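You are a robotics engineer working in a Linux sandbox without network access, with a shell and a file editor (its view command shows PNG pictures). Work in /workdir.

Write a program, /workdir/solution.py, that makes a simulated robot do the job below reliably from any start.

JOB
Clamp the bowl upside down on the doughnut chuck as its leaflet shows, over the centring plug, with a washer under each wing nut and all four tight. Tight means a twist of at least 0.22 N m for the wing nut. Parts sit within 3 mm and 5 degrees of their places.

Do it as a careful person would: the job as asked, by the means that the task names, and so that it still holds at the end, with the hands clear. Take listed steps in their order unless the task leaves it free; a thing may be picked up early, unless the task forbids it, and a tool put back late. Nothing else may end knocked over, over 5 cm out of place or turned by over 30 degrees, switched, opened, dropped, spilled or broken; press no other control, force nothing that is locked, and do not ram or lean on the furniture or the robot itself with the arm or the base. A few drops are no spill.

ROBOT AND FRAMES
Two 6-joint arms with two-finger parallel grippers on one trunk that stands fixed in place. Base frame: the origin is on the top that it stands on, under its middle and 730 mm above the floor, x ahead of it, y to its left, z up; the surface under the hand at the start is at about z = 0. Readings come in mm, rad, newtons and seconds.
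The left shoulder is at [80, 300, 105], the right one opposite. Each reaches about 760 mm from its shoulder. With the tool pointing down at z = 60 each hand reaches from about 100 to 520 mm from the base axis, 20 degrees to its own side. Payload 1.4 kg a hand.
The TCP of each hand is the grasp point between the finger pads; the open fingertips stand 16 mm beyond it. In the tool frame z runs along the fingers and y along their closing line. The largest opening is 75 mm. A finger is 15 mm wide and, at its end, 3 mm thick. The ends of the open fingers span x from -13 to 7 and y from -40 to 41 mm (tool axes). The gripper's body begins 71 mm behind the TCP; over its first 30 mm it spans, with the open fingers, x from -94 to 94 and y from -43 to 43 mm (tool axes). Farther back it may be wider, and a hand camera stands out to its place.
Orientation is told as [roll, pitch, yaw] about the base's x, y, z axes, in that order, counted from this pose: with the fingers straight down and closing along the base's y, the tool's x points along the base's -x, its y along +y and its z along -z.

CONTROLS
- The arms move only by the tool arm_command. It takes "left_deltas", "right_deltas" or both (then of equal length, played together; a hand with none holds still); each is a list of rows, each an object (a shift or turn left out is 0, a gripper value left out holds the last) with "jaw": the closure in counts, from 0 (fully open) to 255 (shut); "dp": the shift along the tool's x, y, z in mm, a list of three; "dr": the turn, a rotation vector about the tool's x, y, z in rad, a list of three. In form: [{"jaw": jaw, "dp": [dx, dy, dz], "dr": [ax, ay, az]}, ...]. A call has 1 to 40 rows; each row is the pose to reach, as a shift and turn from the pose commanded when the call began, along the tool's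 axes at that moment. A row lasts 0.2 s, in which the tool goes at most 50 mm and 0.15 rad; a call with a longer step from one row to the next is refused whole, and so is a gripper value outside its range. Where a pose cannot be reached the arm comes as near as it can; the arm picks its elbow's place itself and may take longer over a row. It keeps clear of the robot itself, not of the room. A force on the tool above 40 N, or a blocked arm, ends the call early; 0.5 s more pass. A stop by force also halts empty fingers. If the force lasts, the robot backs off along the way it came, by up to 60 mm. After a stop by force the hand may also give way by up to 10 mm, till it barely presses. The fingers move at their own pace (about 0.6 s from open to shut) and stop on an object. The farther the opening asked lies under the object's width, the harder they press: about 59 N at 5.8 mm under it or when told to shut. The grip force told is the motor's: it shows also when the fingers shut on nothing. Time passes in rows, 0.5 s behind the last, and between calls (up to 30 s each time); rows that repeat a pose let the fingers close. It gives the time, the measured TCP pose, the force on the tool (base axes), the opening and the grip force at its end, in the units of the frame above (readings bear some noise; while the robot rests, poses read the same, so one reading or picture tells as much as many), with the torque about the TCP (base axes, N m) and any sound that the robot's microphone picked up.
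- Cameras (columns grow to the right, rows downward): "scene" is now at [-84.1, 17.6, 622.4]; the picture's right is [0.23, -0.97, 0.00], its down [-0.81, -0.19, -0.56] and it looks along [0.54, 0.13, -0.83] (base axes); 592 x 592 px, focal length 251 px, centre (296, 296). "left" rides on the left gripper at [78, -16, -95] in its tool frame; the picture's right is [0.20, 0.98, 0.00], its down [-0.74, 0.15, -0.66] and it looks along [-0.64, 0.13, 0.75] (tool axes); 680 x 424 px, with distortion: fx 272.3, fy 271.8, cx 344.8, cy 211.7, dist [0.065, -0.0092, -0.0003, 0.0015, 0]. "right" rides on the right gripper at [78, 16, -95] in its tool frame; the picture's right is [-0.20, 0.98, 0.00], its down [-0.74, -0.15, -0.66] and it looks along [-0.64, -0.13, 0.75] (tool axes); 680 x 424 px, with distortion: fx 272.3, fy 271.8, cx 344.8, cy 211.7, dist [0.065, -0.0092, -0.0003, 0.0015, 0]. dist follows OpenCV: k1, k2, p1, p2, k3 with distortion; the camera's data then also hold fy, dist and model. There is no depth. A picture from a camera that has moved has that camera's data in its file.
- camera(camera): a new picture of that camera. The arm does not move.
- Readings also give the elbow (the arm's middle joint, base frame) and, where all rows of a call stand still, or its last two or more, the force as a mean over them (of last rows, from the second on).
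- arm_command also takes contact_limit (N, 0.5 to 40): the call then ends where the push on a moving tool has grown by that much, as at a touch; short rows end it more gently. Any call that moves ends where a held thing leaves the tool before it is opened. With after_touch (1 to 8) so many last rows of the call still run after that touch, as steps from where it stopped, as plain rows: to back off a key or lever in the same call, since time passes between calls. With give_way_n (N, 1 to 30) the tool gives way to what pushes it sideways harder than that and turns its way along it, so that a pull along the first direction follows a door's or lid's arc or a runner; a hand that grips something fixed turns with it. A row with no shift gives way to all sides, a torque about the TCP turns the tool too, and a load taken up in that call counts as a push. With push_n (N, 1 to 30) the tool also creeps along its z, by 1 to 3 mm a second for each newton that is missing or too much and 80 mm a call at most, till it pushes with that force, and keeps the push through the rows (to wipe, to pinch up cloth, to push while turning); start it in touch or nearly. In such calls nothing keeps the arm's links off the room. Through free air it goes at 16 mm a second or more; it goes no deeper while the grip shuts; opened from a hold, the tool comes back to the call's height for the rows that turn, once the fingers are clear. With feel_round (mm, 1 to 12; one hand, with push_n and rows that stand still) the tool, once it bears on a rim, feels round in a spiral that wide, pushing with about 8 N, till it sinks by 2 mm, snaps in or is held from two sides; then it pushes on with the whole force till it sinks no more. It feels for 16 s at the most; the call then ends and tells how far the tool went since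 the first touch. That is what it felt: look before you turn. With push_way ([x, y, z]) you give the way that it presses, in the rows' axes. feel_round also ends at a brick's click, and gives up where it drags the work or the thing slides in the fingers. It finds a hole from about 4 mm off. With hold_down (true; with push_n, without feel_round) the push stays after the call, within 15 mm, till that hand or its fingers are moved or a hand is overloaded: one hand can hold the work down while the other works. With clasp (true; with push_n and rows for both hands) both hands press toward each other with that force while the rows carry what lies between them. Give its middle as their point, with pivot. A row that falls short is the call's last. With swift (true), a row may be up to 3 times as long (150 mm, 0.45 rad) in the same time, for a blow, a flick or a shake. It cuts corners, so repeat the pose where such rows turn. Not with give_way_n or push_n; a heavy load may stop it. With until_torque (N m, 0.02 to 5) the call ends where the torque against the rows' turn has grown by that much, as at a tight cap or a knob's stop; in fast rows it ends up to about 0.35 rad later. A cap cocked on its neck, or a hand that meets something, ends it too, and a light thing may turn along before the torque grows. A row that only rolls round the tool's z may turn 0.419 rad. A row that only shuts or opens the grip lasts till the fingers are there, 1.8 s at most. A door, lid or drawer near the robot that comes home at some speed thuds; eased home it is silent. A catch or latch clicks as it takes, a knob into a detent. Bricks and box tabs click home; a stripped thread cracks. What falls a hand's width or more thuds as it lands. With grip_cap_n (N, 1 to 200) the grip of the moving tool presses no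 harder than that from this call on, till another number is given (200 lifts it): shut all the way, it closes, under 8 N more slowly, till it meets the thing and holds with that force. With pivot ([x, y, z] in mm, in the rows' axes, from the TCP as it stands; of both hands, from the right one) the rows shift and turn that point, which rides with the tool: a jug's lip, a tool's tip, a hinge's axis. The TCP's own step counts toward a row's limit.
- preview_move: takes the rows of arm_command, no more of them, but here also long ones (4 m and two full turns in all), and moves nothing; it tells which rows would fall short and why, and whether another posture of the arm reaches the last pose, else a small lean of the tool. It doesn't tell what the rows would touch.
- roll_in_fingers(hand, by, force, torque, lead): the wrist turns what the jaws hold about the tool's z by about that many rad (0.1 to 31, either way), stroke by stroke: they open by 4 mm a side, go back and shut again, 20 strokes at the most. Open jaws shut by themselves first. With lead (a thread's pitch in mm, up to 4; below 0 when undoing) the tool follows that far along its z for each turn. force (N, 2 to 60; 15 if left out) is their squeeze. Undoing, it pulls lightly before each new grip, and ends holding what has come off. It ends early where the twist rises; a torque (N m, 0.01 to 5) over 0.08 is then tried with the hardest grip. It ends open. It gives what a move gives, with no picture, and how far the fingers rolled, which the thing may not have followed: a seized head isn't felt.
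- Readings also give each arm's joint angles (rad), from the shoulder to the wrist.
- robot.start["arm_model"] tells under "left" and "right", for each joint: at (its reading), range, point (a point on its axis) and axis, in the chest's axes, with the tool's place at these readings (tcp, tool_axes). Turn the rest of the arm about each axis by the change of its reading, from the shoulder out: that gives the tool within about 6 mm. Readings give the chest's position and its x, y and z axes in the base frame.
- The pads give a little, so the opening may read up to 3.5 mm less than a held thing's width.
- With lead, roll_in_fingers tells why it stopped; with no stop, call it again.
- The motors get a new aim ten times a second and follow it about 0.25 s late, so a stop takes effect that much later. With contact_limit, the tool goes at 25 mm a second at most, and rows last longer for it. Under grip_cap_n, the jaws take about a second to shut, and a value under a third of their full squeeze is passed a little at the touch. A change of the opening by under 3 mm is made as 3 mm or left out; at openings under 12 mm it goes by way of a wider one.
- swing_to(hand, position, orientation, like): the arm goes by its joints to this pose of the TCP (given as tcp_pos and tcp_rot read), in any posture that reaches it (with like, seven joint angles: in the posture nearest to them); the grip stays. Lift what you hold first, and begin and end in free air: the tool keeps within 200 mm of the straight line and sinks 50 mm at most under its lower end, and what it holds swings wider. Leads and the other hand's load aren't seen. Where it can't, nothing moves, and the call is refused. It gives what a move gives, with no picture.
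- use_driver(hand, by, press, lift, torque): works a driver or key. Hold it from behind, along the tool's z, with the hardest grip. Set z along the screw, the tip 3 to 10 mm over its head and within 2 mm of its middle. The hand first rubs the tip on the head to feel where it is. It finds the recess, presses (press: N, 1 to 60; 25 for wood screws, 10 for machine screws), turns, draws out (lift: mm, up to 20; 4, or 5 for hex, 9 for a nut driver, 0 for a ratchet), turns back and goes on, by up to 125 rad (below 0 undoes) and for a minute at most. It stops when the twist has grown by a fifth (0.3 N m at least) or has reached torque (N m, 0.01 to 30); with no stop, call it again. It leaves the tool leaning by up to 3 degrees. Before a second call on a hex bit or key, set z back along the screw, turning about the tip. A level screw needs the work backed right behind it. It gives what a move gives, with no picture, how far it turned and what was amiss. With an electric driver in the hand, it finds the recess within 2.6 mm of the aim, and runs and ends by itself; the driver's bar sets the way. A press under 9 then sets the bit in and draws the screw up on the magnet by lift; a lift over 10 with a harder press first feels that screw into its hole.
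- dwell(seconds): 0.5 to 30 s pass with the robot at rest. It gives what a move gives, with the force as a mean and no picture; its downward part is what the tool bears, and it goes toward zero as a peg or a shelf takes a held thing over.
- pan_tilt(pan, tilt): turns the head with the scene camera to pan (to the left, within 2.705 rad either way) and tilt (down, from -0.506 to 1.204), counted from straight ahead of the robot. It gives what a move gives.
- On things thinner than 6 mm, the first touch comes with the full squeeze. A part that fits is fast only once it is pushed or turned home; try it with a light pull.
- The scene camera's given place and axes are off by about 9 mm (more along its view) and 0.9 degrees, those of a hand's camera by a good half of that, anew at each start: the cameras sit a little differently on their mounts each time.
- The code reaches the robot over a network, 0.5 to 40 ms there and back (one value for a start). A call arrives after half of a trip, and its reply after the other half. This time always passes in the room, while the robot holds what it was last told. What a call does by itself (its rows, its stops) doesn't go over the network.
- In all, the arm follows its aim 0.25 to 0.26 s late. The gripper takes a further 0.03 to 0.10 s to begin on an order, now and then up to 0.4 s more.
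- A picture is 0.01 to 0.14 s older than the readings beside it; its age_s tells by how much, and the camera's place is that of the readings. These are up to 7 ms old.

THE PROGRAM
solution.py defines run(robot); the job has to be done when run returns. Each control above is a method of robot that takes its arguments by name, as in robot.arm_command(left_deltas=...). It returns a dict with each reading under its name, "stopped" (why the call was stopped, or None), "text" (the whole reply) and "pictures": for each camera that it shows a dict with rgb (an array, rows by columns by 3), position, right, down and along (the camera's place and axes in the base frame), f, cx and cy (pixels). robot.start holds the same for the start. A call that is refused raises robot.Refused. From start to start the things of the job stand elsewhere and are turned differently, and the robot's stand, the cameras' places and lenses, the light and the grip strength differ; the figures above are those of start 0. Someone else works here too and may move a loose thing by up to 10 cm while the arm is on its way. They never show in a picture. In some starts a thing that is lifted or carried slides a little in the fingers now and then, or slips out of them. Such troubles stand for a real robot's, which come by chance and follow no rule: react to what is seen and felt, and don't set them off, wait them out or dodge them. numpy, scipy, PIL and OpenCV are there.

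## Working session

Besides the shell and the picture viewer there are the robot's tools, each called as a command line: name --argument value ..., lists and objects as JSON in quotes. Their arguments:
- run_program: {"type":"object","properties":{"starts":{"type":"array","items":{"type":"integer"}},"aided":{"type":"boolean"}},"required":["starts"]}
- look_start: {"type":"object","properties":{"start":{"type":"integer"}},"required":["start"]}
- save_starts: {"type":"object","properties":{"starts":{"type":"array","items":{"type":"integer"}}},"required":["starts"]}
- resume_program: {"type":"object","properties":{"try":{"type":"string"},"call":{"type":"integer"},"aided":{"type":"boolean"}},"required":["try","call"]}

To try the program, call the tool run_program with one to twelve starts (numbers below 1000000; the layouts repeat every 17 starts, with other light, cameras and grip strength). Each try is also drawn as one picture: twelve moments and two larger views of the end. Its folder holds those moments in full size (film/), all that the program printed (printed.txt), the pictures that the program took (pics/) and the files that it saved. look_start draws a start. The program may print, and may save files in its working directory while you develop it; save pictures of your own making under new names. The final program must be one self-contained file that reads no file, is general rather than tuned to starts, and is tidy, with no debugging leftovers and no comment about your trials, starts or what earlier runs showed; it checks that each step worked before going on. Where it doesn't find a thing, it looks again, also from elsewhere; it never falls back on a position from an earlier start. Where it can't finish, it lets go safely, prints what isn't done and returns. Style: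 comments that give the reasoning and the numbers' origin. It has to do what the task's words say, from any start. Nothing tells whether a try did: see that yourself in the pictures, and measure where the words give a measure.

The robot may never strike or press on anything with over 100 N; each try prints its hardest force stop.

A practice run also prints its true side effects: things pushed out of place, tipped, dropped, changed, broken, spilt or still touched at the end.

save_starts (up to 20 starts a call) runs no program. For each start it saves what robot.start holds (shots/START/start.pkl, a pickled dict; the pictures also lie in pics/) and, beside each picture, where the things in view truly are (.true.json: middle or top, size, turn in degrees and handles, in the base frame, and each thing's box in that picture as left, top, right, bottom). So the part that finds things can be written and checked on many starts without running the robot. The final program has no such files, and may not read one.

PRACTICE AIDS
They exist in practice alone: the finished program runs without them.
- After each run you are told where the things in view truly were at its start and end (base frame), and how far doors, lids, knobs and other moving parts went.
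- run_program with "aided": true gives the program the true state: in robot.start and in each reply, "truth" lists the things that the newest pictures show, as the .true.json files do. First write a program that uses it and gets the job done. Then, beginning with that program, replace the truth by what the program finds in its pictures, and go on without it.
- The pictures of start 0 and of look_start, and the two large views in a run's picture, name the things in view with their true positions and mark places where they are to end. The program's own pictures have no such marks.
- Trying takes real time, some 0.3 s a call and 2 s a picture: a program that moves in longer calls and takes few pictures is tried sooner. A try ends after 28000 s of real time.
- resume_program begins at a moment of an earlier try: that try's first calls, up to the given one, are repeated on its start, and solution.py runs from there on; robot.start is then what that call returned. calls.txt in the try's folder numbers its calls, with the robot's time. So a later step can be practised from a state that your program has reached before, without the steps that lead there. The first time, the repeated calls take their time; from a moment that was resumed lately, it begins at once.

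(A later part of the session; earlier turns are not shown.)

run_program --starts '[17,18,19,20,21,22,23,24,25]' --aided true

```text
start 17: the program ran to its end; ended at 64 s after 43 calls; force stops 0; side effects: none; picture: runs/017_start17/film.png
truly, at the start (base frame, mm): centring plug middle [771.0, -101.0, 13.0], turned 104.0 degrees; turned bowl middle [768.0, 138.0, 28.0], turned 145.0 degrees; plywood clamp ring middle [302.0, 237.0, 19.0], turned -9.0 degrees; steel washer middle [117.0, -44.0, 19.0], turned 7.0 degrees; steel washer middle [172.0, -37.0, 19.0], turned 7.0 degrees; steel washer middle [228.0, -31.0, 19.0], turned 7.0 degrees; steel washer middle [284.0, -24.0, 19.0], turned 7.0 degrees; wing nut middle [380.0, -68.0, 6.0], turned -85.0 degrees; wing nut middle [450.0, 123.0, 6.0], turned -149.0 degrees; wing nut middle [329.0, -46.0, 6.0], turned 115.0 degrees; wing nut middle [161.0, -109.0, 6.0], turned -162.0 degrees; ring rest middle [222.0, 262.0, 8.0], turned -8.0 degrees; long peg board middle [197.0, -10.0, 11.0], turned 7.0 degrees; chuck leaflet middle [760.0, 334.0, 133.0], turned 0.0 degrees
truly, at the end (base frame, mm): centring plug middle [771.0, -101.0, 13.0], turned 104.0 degrees; turned bowl middle [768.0, 138.0, 28.0], turned 145.0 degrees; plywood clamp ring middle [302.0, 237.0, 19.0], turned -9.0 degrees; steel washer middle [117.0, -44.0, 19.0], turned 7.0 degrees; steel washer middle [172.0, -37.0, 19.0], turned 7.0 degrees; steel washer middle [228.0, -31.0, 19.0], turned 7.0 degrees; steel washer middle [284.0, -24.0, 19.0], turned 7.0 degrees; wing nut middle [450.0, 123.0, 6.0], turned -149.0 degrees; wing nut middle [329.0, -46.0, 6.0], turned 115.0 degrees; wing nut middle [161.0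, -109.0, 6.0], turned -162.0 degrees; long peg board middle [197.0, -10.0, 11.0], turned 7.0 degrees; ring rest middle [222.0, 262.0, 8.0], turned -8.0 degrees

start 18: the program ran to its end; ended at 67 s after 39 calls; force stops 0; side effects: none; picture: runs/017_start18/film.png
truly, at the start (base frame, mm): centring plug middle [123.0, -471.0, 13.0], turned 173.0 degrees; turned bowl middle [340.0, -511.0, 28.0], turned -156.0 degrees; plywood clamp ring middle [500.0, 144.0, 21.0], turned -91.0 degrees; steel washer middle [272.0, 286.0, 19.0], turned -115.0 degrees; steel washer middle [248.0, 236.0, 19.0], turned -115.0 degrees; steel washer middle [224.0, 185.0, 19.0], turned -115.0 degrees; steel washer middle [200.0, 134.0, 19.0], turned -115.0 degrees; wing nut middle [121.0, 121.0, 6.0], turned -104.0 degrees; wing nut middle [262.0, -11.0, 6.0], turned -82.0 degrees; wing nut middle [498.0, -33.0, 6.0], turned -71.0 degrees; wing nut middle [382.0, -132.0, 6.0], turned 132.0 degrees; ring rest middle [493.0, 198.0, 8.0], turned -96.0 degrees; long peg board middle [257.0, 200.0, 11.0], turned -115.0 degrees; chuck leaflet middle [584.0, -410.0, 133.0], turned -90.0 degrees
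truly, at the end (base frame, mm): centring plug middle [123.0, -471.0, 13.0], turned 173.0 degrees; turned bowl middle [340.0, -511.0, 28.0], turned -156.0 degrees; plywood clamp ring middle [500.0, 144.0, 21.0], turned -91.0 degrees; steel washer middle [272.0, 286.0, 19.0], turned -115.0 degrees; steel washer middle [248.0, 236.0, 19.0], turned -115.0 degrees; steel washer middle [224.0, 185.0, 19.0], turned -115.0 degrees; steel washer middle [200.0, 134.0, 19.0], turned -115.0 degrees; wing nut middle [121.0, 121.0, 6.0], turned -104.0 degrees; wing nut middle [262.0, -11.0, 6.0], turned -82.0 degrees; wing nut middle [498.0, -33.0, 6.0], turned -71.0 degrees; wing nut middle [382.0, -132.0, 6.0], turned 132.0 degrees; chuck leaflet middle [584.0, -410.0, 133.0], turned -90.0 degrees; ring rest middle [493.0, 198.0, 8.0], turned -96.0 degrees; long peg board middle [257.0, 200.0, 11.0], turned -115.0 degrees

start 19: the program ran to its end; ended at 70 s after 43 calls; force stops 0; side effects: none; picture: runs/017_start19/film.png
truly, at the start (base frame, mm): centring plug middle [151.0, -43.0, 13.0], turned 141.0 degrees; turned bowl middle [343.0, -409.0, 28.0], turned 27.0 degrees; plywood clamp ring middle [568.0, 269.0, 16.0], turned -116.0 degrees; steel washer middle [225.0, 296.0, 19.0], turned -68.0 degrees; steel washer middle [246.0, 244.0, 19.0], turned -68.0 degrees; steel washer middle [267.0, 192.0, 19.0], turned -68.0 degrees; steel washer middle [288.0, 141.0, 19.0], turned -68.0 degrees; wing nut middle [395.0, 128.0, 6.0], turned -89.0 degrees; wing nut middle [461.0, 80.0, 6.0], turned 45.0 degrees; wing nut middle [276.0, 406.0, 6.0], turned -156.0 degrees; wing nut middle [142.0, 236.0, 6.0], turned -160.0 degrees; ring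 rest middle [472.0, 287.0, 8.0], turned -98.0 degrees; chuck leaflet middle [569.0, -319.0, 133.0], turned -91.0 degrees; long peg board middle [279.0, 227.0, 11.0], turned -68.0 degrees
truly, at the end (base frame, mm): centring plug middle [151.0, -43.0, 13.0], turned 141.0 degrees; turned bowl middle [343.0, -409.0, 28.0], turned 27.0 degrees; plywood clamp ring middle [568.0, 269.0, 16.0], turned -116.0 degrees; steel washer middle [225.0, 296.0, 19.0], turned -68.0 degrees; steel washer middle [246.0, 244.0, 19.0], turned -68.0 degrees; steel washer middle [267.0, 192.0, 19.0], turned -68.0 degrees; steel washer middle [288.0, 141.0, 19.0], turned -68.0 degrees; wing nut middle [395.0, 128.0, 6.0], turned -89.0 degrees; wing nut middle [461.0, 80.0, 6.0], turned 45.0 degrees; wing nut middle [276.0, 406.0, 6.0], turned -156.0 degrees; wing nut middle [142.0, 236.0, 6.0], turned -160.0 degrees; long peg board middle [279.0, 227.0, 11.0], turned -68.0 degrees

start 20: the program ran to its end; ended at 71 s after 43 calls; force stops 0; side effects: none; picture: runs/017_start20/film.png
truly, at the start (base frame, mm): centring plug middle [198.0, -36.0, 13.0], turned -139.0 degrees; turned bowl middle [306.0, -425.0, 28.0], turned -10.0 degrees; plywood clamp ring middle [603.0, 261.0, 17.0], turned -151.0 degrees; steel washer middle [314.0, 321.0, 19.0], turned -95.0 degrees; steel washer middle [310.0, 265.0, 19.0], turned -95.0 degrees; steel washer middle [305.0, 210.0, 19.0], turned -95.0 degrees; steel washer middle [300.0, 154.0, 19.0], turned -95.0 degrees; wing nut middle [217.0, 177.0, 6.0], turned 155.0 degrees; wing nut middle [503.0, 81.0, 6.0], turned -175.0 degrees; wing nut middle [356.0, 335.0, 14.0], turned 65.0 degrees; wing nut middle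 [394.0, 245.0, 10.0], turned -97.0 degrees; long peg board middle [331.0, 235.0, 11.0], turned -95.0 degrees; chuck leaflet middle [608.0, -266.0, 133.0], turned -91.0 degrees; ring rest middle [584.0, 328.0, 8.0], turned -121.0 degrees; turned spindle middle [413.0, -700.0, 21.0], turned -90.0 degrees; acorn finial middle [267.0, -686.0, 13.0], turned -90.0 degrees
truly, at the end (base frame, mm): centring plug middle [198.0, -36.0, 13.0], turned -139.0 degrees; turned bowl middle [306.0, -425.0, 28.0], turned -10.0 degrees; plywood clamp ring middle [603.0, 261.0, 17.0], turned -151.0 degrees; steel washer middle [314.0, 321.0, 19.0], turned -95.0 degrees; steel washer middle [310.0, 265.0, 19.0], turned -95.0 degrees; steel washer middle [305.0, 210.0, 19.0], turned -95.0 degrees; steel washer middle [300.0, 154.0, 19.0], turned -95.0 degrees; wing nut middle [217.0, 177.0, 6.0], turned 155.0 degrees; wing nut middle [503.0, 81.0, 6.0], turned -175.0 degrees; wing nut middle [356.0, 335.0, 14.0], turned 65.0 degrees; wing nut middle [394.0, 245.0, 10.0], turned -97.0 degrees; long peg board middle [331.0, 235.0, 11.0], turned -95.0 degrees; chuck leaflet middle [608.0, -266.0, 133.0], turned -91.0 degrees

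start 21: the program ran to its end; ended at 66 s after 41 calls; force stops 0; side effects: none; picture: runs/017_start21/film.png
truly, at the start (base frame, mm): centring plug middle [139.0, -487.0, 13.0], turned -173.0 degrees; turned bowl middle [163.0, -638.0, 28.0], turned 101.0 degrees; plywood clamp ring middle [479.0, -163.0, 6.0], turned -104.0 degrees; steel washer middle [106.0, 153.0, 19.0], turned -76.0 degrees; steel washer middle [120.0, 99.0, 19.0], turned -76.0 degrees; steel washer middle [133.0, 44.0, 19.0], turned -76.0 degrees; steel washer middle [147.0, -10.0, 19.0], turned -76.0 degrees; wing nut middle [263.0, 216.0, 6.0], turned 73.0 degrees; wing nut middle [214.0, -82.0, 6.0], turned -79.0 degrees; wing nut middle [195.0, -232.0, 6.0], turned 178.0 degrees; wing nut middle [298.0, -273.0, 6.0], turned -90.0 degrees; ring rest middle [405.0, 100.0, 8.0], turned -90.0 degrees; chuck leaflet middle [495.0, -531.0, 133.0], turned -102.0 degrees; long peg board middle [150.0, 77.0, 11.0], turned -76.0 degrees
truly, at the end (base frame, mm): centring plug middle [139.0, -487.0, 13.0], turned -173.0 degrees; turned bowl middle [163.0, -638.0, 28.0], turned 101.0 degrees; plywood clamp ring middle [479.0, -163.0, 6.0], turned -104.0 degrees; steel washer middle [106.0, 153.0, 19.0], turned -76.0 degrees; steel washer middle [120.0, 99.0, 19.0], turned -76.0 degrees; steel washer middle [133.0, 44.0, 19.0], turned -76.0 degrees; steel washer middle [147.0, -10.0, 19.0], turned -76.0 degrees; wing nut middle [263.0, 216.0, 6.0], turned 73.0 degrees; wing nut middle [214.0, -82.0, 6.0], turned -79.0 degrees; wing nut middle [195.0, -232.0, 6.0], turned 178.0 degrees; wing nut middle [298.0, -273.0, 6.0], turned -90.0 degrees; long peg board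 middle [150.0, 77.0, 11.0], turned -76.0 degrees; ring rest middle [405.0, 100.0, 8.0], turned -90.0 degrees; chuck leaflet middle [495.0, -531.0, 133.0], turned -102.0 degrees

start 22: the program ran to its end; ended at 62 s after 35 calls; force stops 0; side effects: none; picture: runs/017_start22/film.png
truly, at the start (base frame, mm): centring plug middle [0.0, -549.0, 13.0], turned 157.0 degrees; turned bowl middle [241.0, -631.0, 28.0], turned -84.0 degrees; plywood clamp ring middle [374.0, -143.0, 6.0], turned 162.0 degrees; steel washer middle [91.0, 154.0, 19.0], turned -90.0 degrees; steel washer middle [91.0, 98.0, 19.0], turned -90.0 degrees; steel washer middle [91.0, 42.0, 19.0], turned -90.0 degrees; steel washer middle [91.0, -14.0, 19.0], turned -90.0 degrees; wing nut middle [122.0, 220.0, 6.0], turned 45.0 degrees; wing nut middle [70.0, -81.0, 6.0], turned -41.0 degrees; wing nut middle [160.0, -87.0, 6.0], turned 170.0 degrees; wing nut middle [148.0, -214.0, 6.0], turned -180.0 degrees; ring rest middle [305.0, 100.0, 8.0], turned -90.0 degrees; chuck leaflet middle [470.0, -564.0, 133.0], turned -92.0 degrees; long peg board middle [115.0, 70.0, 11.0], turned -90.0 degrees
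truly, at the end (base frame, mm): centring plug middle [0.0, -549.0, 13.0], turned 157.0 degrees; turned bowl middle [241.0, -631.0, 28.0], turned -84.0 degrees; plywood clamp ring middle [374.0, -143.0, 6.0], turned 162.0 degrees; steel washer middle [91.0, 154.0, 19.0], turned -90.0 degrees; steel washer middle [91.0, 98.0, 19.0], turned -90.0 degrees; steel washer middle [91.0, 42.0, 19.0], turned -90.0 degrees; steel washer middle [91.0, -14.0, 19.0], turned -90.0 degrees; wing nut middle [122.0, 220.0, 6.0], turned 45.0 degrees; wing nut middle [70.0, -81.0, 6.0], turned -41.0 degrees; wing nut middle [160.0, -87.0, 6.0], turned 170.0 degrees; wing nut middle [148.0, -214.0, 6.0], turned -180.0 degrees; long peg board middle [115.0, 70.0, 11.0], turned -90.0 degrees; ring rest middle [305.0, 100.0, 8.0], turned -90.0 degrees

start 23: the program ran to its end; ended at 76 s after 43 calls; force stops 0; side effects: none; picture: runs/017_start23/film.png
truly, at the start (base frame, mm): centring plug middle [168.0, -108.0, 13.0], turned 98.0 degrees; turned bowl middle [376.0, -304.0, 28.0], turned -112.0 degrees; plywood clamp ring middle [525.0, 439.0, 17.0], turned 57.0 degrees; steel washer middle [231.0, 366.0, 19.0], turned -91.0 degrees; steel washer middle [230.0, 310.0, 19.0], turned -91.0 degrees; steel washer middle [229.0, 254.0, 19.0], turned -91.0 degrees; steel washer middle [228.0, 198.0, 19.0], turned -91.0 degrees; wing nut middle [420.0, 125.0, 6.0], turned 105.0 degrees; wing nut middle [289.0, 348.0, 14.0], turned 122.0 degrees; wing nut middle [368.0, 135.0, 6.0], turned 128.0 degrees; wing nut middle [488.0, 103.0, 6.0], turned -134.0 degrees; ring rest middle [444.0, 407.0, 8.0], turned -113.0 degrees; long peg board middle [254.0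, 281.0, 11.0], turned -91.0 degrees; chuck leaflet middle [625.0, -275.0, 133.0], turned -89.0 degrees; turned spindle middle [413.0, -700.0, 21.0], turned -90.0 degrees; acorn finial middle [267.0, -686.0, 13.0], turned -90.0 degrees
truly, at the end (base frame, mm): centring plug middle [168.0, -108.0, 13.0], turned 98.0 degrees; turned bowl middle [376.0, -304.0, 28.0], turned -112.0 degrees; plywood clamp ring middle [525.0, 439.0, 17.0], turned 57.0 degrees; steel washer middle [231.0, 366.0, 19.0], turned -91.0 degrees; steel washer middle [230.0, 310.0, 19.0], turned -91.0 degrees; steel washer middle [229.0, 254.0, 19.0], turned -91.0 degrees; steel washer middle [228.0, 198.0, 19.0], turned -91.0 degrees; wing nut middle [420.0, 125.0, 6.0], turned 105.0 degrees; wing nut middle [289.0, 348.0, 14.0], turned 122.0 degrees; wing nut middle [368.0, 135.0, 6.0], turned 128.0 degrees; wing nut middle [488.0, 103.0, 6.0], turned -134.0 degrees; chuck leaflet middle [625.0, -275.0, 133.0], turned -89.0 degrees; turned spindle middle [413.0, -700.0, 21.0], turned -90.0 degrees; acorn finial middle [267.0, -686.0, 13.0], turned -90.0 degrees; long peg board middle [254.0, 281.0, 11.0], turned -91.0 degrees; turned spindle middle [413.0, -750.0, 21.0], turned -90.0 degrees

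start 24: the program ran to its end; ended at 65 s after 41 calls; force stops 0; side effects: none; picture: runs/017_start24/film.png
truly, at the start (base frame, mm): centring plug middle [134.0, -143.0, 13.0], turned 47.0 degrees; turned bowl middle [439.0, -317.0, 28.0], turned 111.0 degrees; plywood clamp ring middle [574.0, 376.0, 18.0], turned -31.0 degrees; steel washer middle [257.0, 368.0, 19.0], turned -86.0 degrees; steel washer middle [261.0, 312.0, 19.0], turned -86.0 degrees; steel washer middle [265.0, 257.0, 19.0], turned -86.0 degrees; steel washer middle [269.0, 201.0, 19.0], turned -86.0 degrees; wing nut middle [168.0, 262.0, 6.0], turned 143.0 degrees; wing nut middle [513.0, 93.0, 6.0], turned -136.0 degrees; wing nut middle [301.0, 479.0, 6.0], turned -122.0 degrees; wing nut middle [215.0, 118.0, 6.0], turned 130.0 degrees; long peg board middle [287.0, 286.0, 11.0], turned -86.0 degrees; ring rest middle [507.0, 323.0, 8.0], turned -79.0 degrees; chuck leaflet middle [634.0, -260.0, 133.0], turned -90.0 degrees; turned spindle middle [413.0, -700.0, 21.0], turned -90.0 degrees; acorn finial middle [267.0, -686.0, 13.0], turned -90.0 degrees
truly, at the end (base frame, mm): centring plug middle [134.0, -143.0, 13.0], turned 47.0 degrees; turned bowl middle [439.0, -317.0, 28.0], turned 111.0 degrees; plywood clamp ring middle [574.0, 376.0, 18.0], turned -31.0 degrees; steel washer middle [257.0, 368.0, 19.0], turned -86.0 degrees; steel washer middle [261.0, 312.0, 19.0], turned -86.0 degrees; steel washer middle [265.0, 257.0, 19.0], turned -86.0 degrees; steel washer middle [269.0, 201.0, 19.0], turned -86.0 degrees; wing nut middle [168.0, 262.0, 6.0], turned 143.0 degrees; wing nut middle [513.0, 93.0, 6.0], turned -136.0 degrees;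 wing nut middle [301.0, 479.0, 6.0], turned -122.0 degrees; wing nut middle [215.0, 118.0, 6.0], turned 130.0 degrees; chuck leaflet middle [634.0, -260.0, 133.0], turned -90.0 degrees; long peg board middle [287.0, 286.0, 11.0], turned -86.0 degrees; turned spindle middle [413.0, -700.0, 21.0], turned -90.0 degrees

start 25: the program ran to its end; ended at 65 s after 37 calls; force stops 0; side effects: none; picture: runs/017_start25/film.png
truly, at the start (base frame, mm): centring plug middle [176.0, -192.0, 13.0], turned 177.0 degrees; turned bowl middle [344.0, -393.0, 28.0], turned 93.0 degrees; plywood clamp ring middle [611.0, 361.0, 17.0], turned 119.0 degrees; steel washer middle [237.0, 435.0, 19.0], turned -91.0 degrees; steel washer middle [236.0, 379.0, 19.0], turned -91.0 degrees; steel washer middle [236.0, 323.0, 19.0], turned -91.0 degrees; steel washer middle [235.0, 267.0, 19.0], turned -91.0 degrees; wing nut middle [144.0, 287.0, 6.0], turned -24.0 degrees; wing nut middle [413.0, 158.0, 6.0], turned -52.0 degrees; wing nut middle [161.0, 348.0, 6.0], turned -116.0 degrees; wing nut middle [360.0, 165.0, 6.0], turned 127.0 degrees; long peg board middle [260.0, 351.0, 11.0], turned -91.0 degrees; chuck leaflet middle [634.0, -260.0, 133.0], turned -90.0 degrees; turned spindle middle [413.0, -700.0, 21.0], turned -90.0 degrees; acorn finial middle [267.0, -686.0, 13.0], turned -90.0 degrees; ring rest middle [553.0, 298.0, 8.0], turned -102.0 degrees
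truly, at the end (base frame, mm): centring plug middle [176.0, -192.0, 13.0], turned 177.0 degrees; turned bowl middle [344.0, -393.0, 28.0], turned 93.0 degrees; plywood clamp ring middle [611.0, 361.0, 17.0], turned 119.0 degrees; steel washer middle [237.0, 435.0, 19.0], turned -91.0 degrees; steel washer middle [236.0, 379.0, 19.0], turned -91.0 degrees; steel washer middle [236.0, 323.0, 19.0], turned -91.0 degrees; steel washer middle [235.0, 267.0, 19.0], turned -91.0 degrees; wing nut middle [144.0, 287.0, 6.0], turned -24.0 degrees; wing nut middle [413.0, 158.0, 6.0], turned -52.0 degrees; wing nut middle [161.0, 348.0, 6.0], turned -116.0 degrees; wing nut middle [360.0, 165.0, 6.0], turned 127.0 degrees; acorn finial middle [267.0, -686.0, 13.0], turned -90.0 degrees; turned spindle middle [413.0, -700.0, 21.0], turned -90.0 degrees; chuck leaflet middle [634.0, -260.0, 133.0], turned -90.0 degrees; acorn finial middle [255.0, -744.0, 13.0], turned -90.0 degrees; turned spindle middle [413.0, -750.0, 21.0], turned -90.0 degrees
```

```bash
cd /workdir && ls && wc -l src/*.py
```

```text
__pycache__
build.py
cal3.pkl
data
dev.py
exp.py
fitk.py
geo.py
kin.py
layouts.py
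lib.py
mont.py
pics
runs
sfm.py
shapefit.py
shots
solution.py
src
start0
t1.py
t2.py
t3.py
t4.py
t5.py
t6.py
truthlib.py
view
  174 src/a_base.py
   84 src/b_shapes.py
  104 src/c_space.py
  159 src/d_arm.py
   61 src/e_parts.py
   94 src/f_bench.py
  676 total
```

```bash
cd /workdir && cat src/a_base.py src/b_shapes.py
```

```text
"""Clamp a bowl on a doughnut chuck: plug, bowl, ring, four washers, four wing nuts.

Lengths are in mm, angles in rad, forces in N; a pose is a 4x4 matrix in the robot's base frame.
"""
import itertools

import cv2
import numpy as np
from scipy.spatial import ConvexHull
from scipy.spatial.transform import Rotation

DEG = np.pi / 180
X, Y, Z = 0, 1, 2
UP = np.array([0.0, 0.0, 1.0])


class Setback(Exception):
    """A step did not work out; it can be tried again after a fresh look."""


# ---------------------------------------------------------------- poses

def unit(v):
    return v / np.maximum(np.linalg.norm(v, axis=-1, keepdims=True), 1e-12)


def wrap(angle, period=2 * np.pi):
    return (angle + period / 2) % period - period / 2


def rot(axis, angle):
    """Turn about a coordinate axis; an array of angles gives an array of poses."""
    i, j = (axis + 1) % 3, (axis + 2) % 3
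    T = np.zeros(np.shape(angle) + (4, 4))
    T[..., axis, axis] = T[..., 3, 3] = 1
    T[..., i, i] = T[..., j, j] = np.cos(angle)
    T[..., j, i] = np.sin(angle)
    T[..., i, j] = -T[..., j, i]
    return T


def shift(x=0.0, y=0.0, z=0.0):
    T = np.zeros(np.broadcast(x, y, z).shape + (4, 4)) + np.eye(4)
    T[..., 0, 3], T[..., 1, 3], T[..., 2, 3] = x, y, z
    return T


def nudge(step):
    """Pose of a step [shift, rotation vector]."""
    step = np.asarray(step, float)
    T = shift(step[..., 0], step[..., 1], step[..., 2])
    T[..., :3, :3] = Rotation.from_rotvec(step[..., 3:].reshape(-1, 3)).as_matrix().reshape(T[..., :3, :3].shape)
    return T


def step_of(T):
    """Inverse of nudge."""
    turn = Rotation.from_matrix(T[..., :3, :3].reshape(-1, 3, 3)).as_rotvec()
    return np.concatenate([T[..., :3, 3], turn.reshape(T[..., :3, 3].shape)], axis=-1)


def gap(A, B):
    """Shift and turn that take A to B, along the base's axes."""
    return np.r_[B[:3, 3] - A[:3, 3], Rotation.from_matrix(B[:3, :3] @ A[:3, :3].T).as_rotvec()]


def inv(T):
    return np.linalg.inv(T)


def place(T):
    return T[..., :3, 3]


def apply(T, points):
    return np.asarray(points, float) @ np.swapaxes(T[..., :3, :3], -1, -2) + T[..., None, :3, 3]


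def heading(v):
    return np.arctan2(v[..., 1], v[..., 0])


def tilt_of(T):
    return np.arccos(np.clip(T[..., 2, 2], -1, 1))


def level(T):
    """The upright pose with the same place and heading."""
    return shift(*place(T)) @ rot(Z, heading(T[:3, X]))


def between(A, B, count):
    """Poses on the straight way from A (left out) to B."""
    step = step_of(inv(A) @ B)
    return A @ nudge(np.linspace(0, 1, count + 1)[1:, None] * step)


def pointing(yaw, lean=0.0, side=0.0):
    """Tool axes: fingers down, then leaning outward along the yaw, and sideways."""
    return rot(Z, yaw) @ rot(Y, -np.asarray(lean)) @ rot(X, side) @ rot(Y, np.pi)


# ---------------------------------------------------------------- kinematics

# Link offsets, joint axes and ranges as robot.start["arm_model"] gives them, with all six
# angles counted the same way on both arms.
LINKS = [((0, 0, 0), Z), ((20, 0, 0), Y), ((0, 0, 264), Y), ((-60, 0, 245), Y), ((0, 0, 74), X), ((0, 0, 0), Z)]
FLANGE_TO_TCP = shift(44, 0, 166.3)
SHOULDER = {"left": shift(60, 300, 105), "right": shift(60, -300, 105)}
UPPER_ARM, FOREARM, ELBOW_BEND = 264.0, np.hypot(60, 245), np.arctan2(60, 245)
# The first joint is kept to the half in front; the elbow is kept off the stretched arm.
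LOWEST = np.array([-2.5, -1.536, ELBOW_BEND + 0.12, -1.536, -1.536, -2.059])
HIGHEST = np.array([2.5, 2.059, 3.054, 1.536, 1.536, 2.059])


def frames(side, q):
    """Poses of the six links and, last, of the TCP; q may be an array of postures."""
    T, out = SHOULDER[side], []
    for j, (offset, axis) in enumerate(LINKS):
        T = T @ shift(*offset) @ rot(axis, q[..., j])
        out.append(T)
    return np.stack(out + [T @ FLANGE_TO_TCP], axis=-3)


def forward(side, q):
    return frames(side, q)[..., 6, :, :]


def inverse(side, T):
    """Joint angles for tool poses, elbow up; NaN beyond reach."""
    W = inv(SHOULDER[side]) @ T @ inv(FLANGE_TO_TCP)
    q0 = heading(place(W))
    W = rot(Z, -q0) @ W
    pitch = np.arctan2(W[..., 0, 2], W[..., 2, 2]) % (2 * np.pi)
    q4 = -np.arcsin(np.clip(W[..., 1, 2], -1, 1))
    q5 = np.arctan2(W[..., 1, 0], W[..., 1, 1])
    r = W[..., 0, 3] - 20 - 74 * np.sin(pitch)
    z = W[..., 2, 3] - 74 * np.cos(pitch)
    cosine = (r * r + z * z - UPPER_ARM ** 2 - FOREARM ** 2) / (2 * UPPER_ARM * FOREARM)
    bend = np.arccos(np.where(np.abs(cosine) <= 1, cosine, np.nan))
    q1 = np.arctan2(r, z) - np.arctan2(FOREARM * np.sin(bend), UPPER_ARM + FOREARM * np.cos(bend))
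    q2 = bend + ELBOW_BEND
    return np.stack([q0, q1, q2, pitch - q1 - q2, q4, q5], axis=-1)


def joint_axes(F):
    return np.stack([F[..., j, :3, axis] for j, (_, axis) in enumerate(LINKS)], axis=-2)


def jacobian(side, q, point=(0, 0, 0)):
    """Motion [shift, turn] of a point that rides with the tool, per joint."""
    F = frames(side, q)
    axes = joint_axes(F)
    return np.vstack([np.cross(axes, apply(F[6], [point]) - place(F[:6])).T, axes.T])


def room_left(q):
    """How far the nearest joint is from its end; negative beyond reach."""
    return np.nan_to_num(np.minimum(q - LOWEST, HIGHEST - q).min(axis=-1), nan=-1.0)


# Rough link masses (kg) with their link and centre. They only shape the sag; its size is fitted.
MASSES = [(1.2, 1, (0, 0, 132)), (1.0, 2, (-30, 0, 122)), (0.4, 3, (0, 0, 37)), (0.35, 4, (0, 0, 15)),
          (0.7, 5, (4, 0, 76))]


def weight_torque(side, q):
    """What the arm's own weight asks of each joint, in N m."""
    F = frames(side, q)
    axes, torque = joint_axes(F), np.zeros(np.shape(q))
    for mass, link, centre in MASSES:
        lever = apply(F[..., link, :, :], [centre]) - place(F[..., :link + 1, :, :])
        torque[..., :link + 1] += (axes[..., :link + 1, :] * np.cross(lever, -9.81e-3 * mass * UP)).sum(-1)
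    return torque


# ---------------------------------------------------------------- shapes

def lathe(profile, sides, at=(0, 0, 0)):
    """Corners and triangles of a body of revolution; profile is a closed loop of (radius, height)."""
    angle = np.arange(sides) * 2 * np.pi / sides
    grow = 1 + (np.pi / sides) ** 2 / 3  # makes the polygon as wide as the circle on average
    corners = [(max(r, 0.01) * grow * np.cos(a), max(r, 0.01) * grow * np.sin(a), z) for r, z in profile for a in angle]
    here, onward = np.arange(sides), (np.arange(sides) + 1) % sides
    faces = []
    for k in range(len(profile)):
        low, high = k * sides, (k + 1) % len(profile) * sides
        faces += [np.c_[low + here, low + onward, high + onward], np.c_[low + here, high + onward, high + here]]
    return np.add(corners, at), np.vstack(faces)


def rod(radius, bottom, top, sides, at=(0, 0, 0)):
    return lathe([(0, bottom), (radius, bottom), (radius, top), (0, top)], sides, at)


def hull(points):
    points = np.array(points, float)
    wrapped = ConvexHull(points)
    faces = wrapped.simplices.copy()
    a, b, c = points[faces].swapaxes(0, 1)
    inward = (np.cross(b - a, c - a) * wrapped.equations[:, :3]).sum(1) < 0
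    faces[inward] = faces[inward, ::-1]
    return points, faces


def brick(low, high):
    return hull(list(itertools.product(*zip(low, high))))


class Shape:
    """A triangle mesh that tells which edges a camera sees of it, and what it hides."""

    def __init__(self, *parts):
        starts = np.cumsum([0] + [len(corners) for corners, _ in parts])
        self.corners = np.vstack([corners for corners, _ in parts])
        faces = np.vstack([faces + start for (_, faces), start in zip(parts, starts)])
        self.triangles = self.corners[faces]
        a, b, c = self.triangles.swapaxes(0, 1)
        self.normals = unit(np.cross(b - a, c - a))
        # Each edge occurs twice, once in each of its two triangles.
        edges = np.sort(faces[:, [0, 1, 1, 2, 2, 0]].reshape(-1, 2), axis=1)
        order = np.lexsort(edges.T)
        self.edges, self.sides = edges[order[::2]], (order // 3).reshape(-1, 2)
        self.sharp = self.normals[self.sides].prod(axis=1).sum(axis=1) < 0.6
        self.middle = (self.corners.min(0) + self.corners.max(0)) / 2
        self.radius = np.linalg.norm(self.corners - self.middle, axis=1).max()

    def facing(self, eye):
        return ((eye - self.triangles[:, 0]) * self.normals).sum(1) > 0

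    def outline(self, eye, count):
        """About count points on the visible edges: place, direction, and whether on the silhouette."""
        front = self.facing(eye)[self.sides]
        rim = front[:, 0] != front[:, 1]
        shown = rim | (self.sharp & front[:, 0])
        a, b = self.corners[self.edges[shown]].swapaxes(0, 1)
        length = np.linalg.norm(unit(a - eye) - unit(b - eye), axis=1)
        ends = np.cumsum(length)
        spots = (np.arange(count) + 0.5) * ends[-1] / count
        k = np.searchsorted(ends, spots)
        points = b[k] + (a[k] - b[k]) * ((ends[k] - spots) / length[k])[:, None]
        seen = ~self.hides(eye, points)
        return points[seen], unit(b - a)[k[seen]], rim[shown][k[seen]]

    def hides(self, eye, points):
        """Which points lie more than 1.5 mm behind this shape, seen from eye."""
        rays = points - eye
        hidden = np.zeros(len(points), bool)
        near = np.flatnonzero(np.linalg.norm(np.cross(unit(rays), self.middle - eye), axis=1) < self.radius)
        if near.size:
            front = self.facing(eye)
            a, b, c = (self.triangles[front] - eye).swapaxes(0, 1)
            inside = np.logical_and.reduce([rays[near] @ np.cross(u, v).T < 0 for u, v in ((a, b), (b, c), (c, a))])
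            i, j = np.nonzero(inside)
            i, normals = near[i], self.normals[front][j]
            share = (normals * a[j]).sum(1) / (normals * rays[i]).sum(1)
            hidden[i[(1 - share) * np.linalg.norm(rays[i], axis=1) > 1.5]] = True
        return hidden
```

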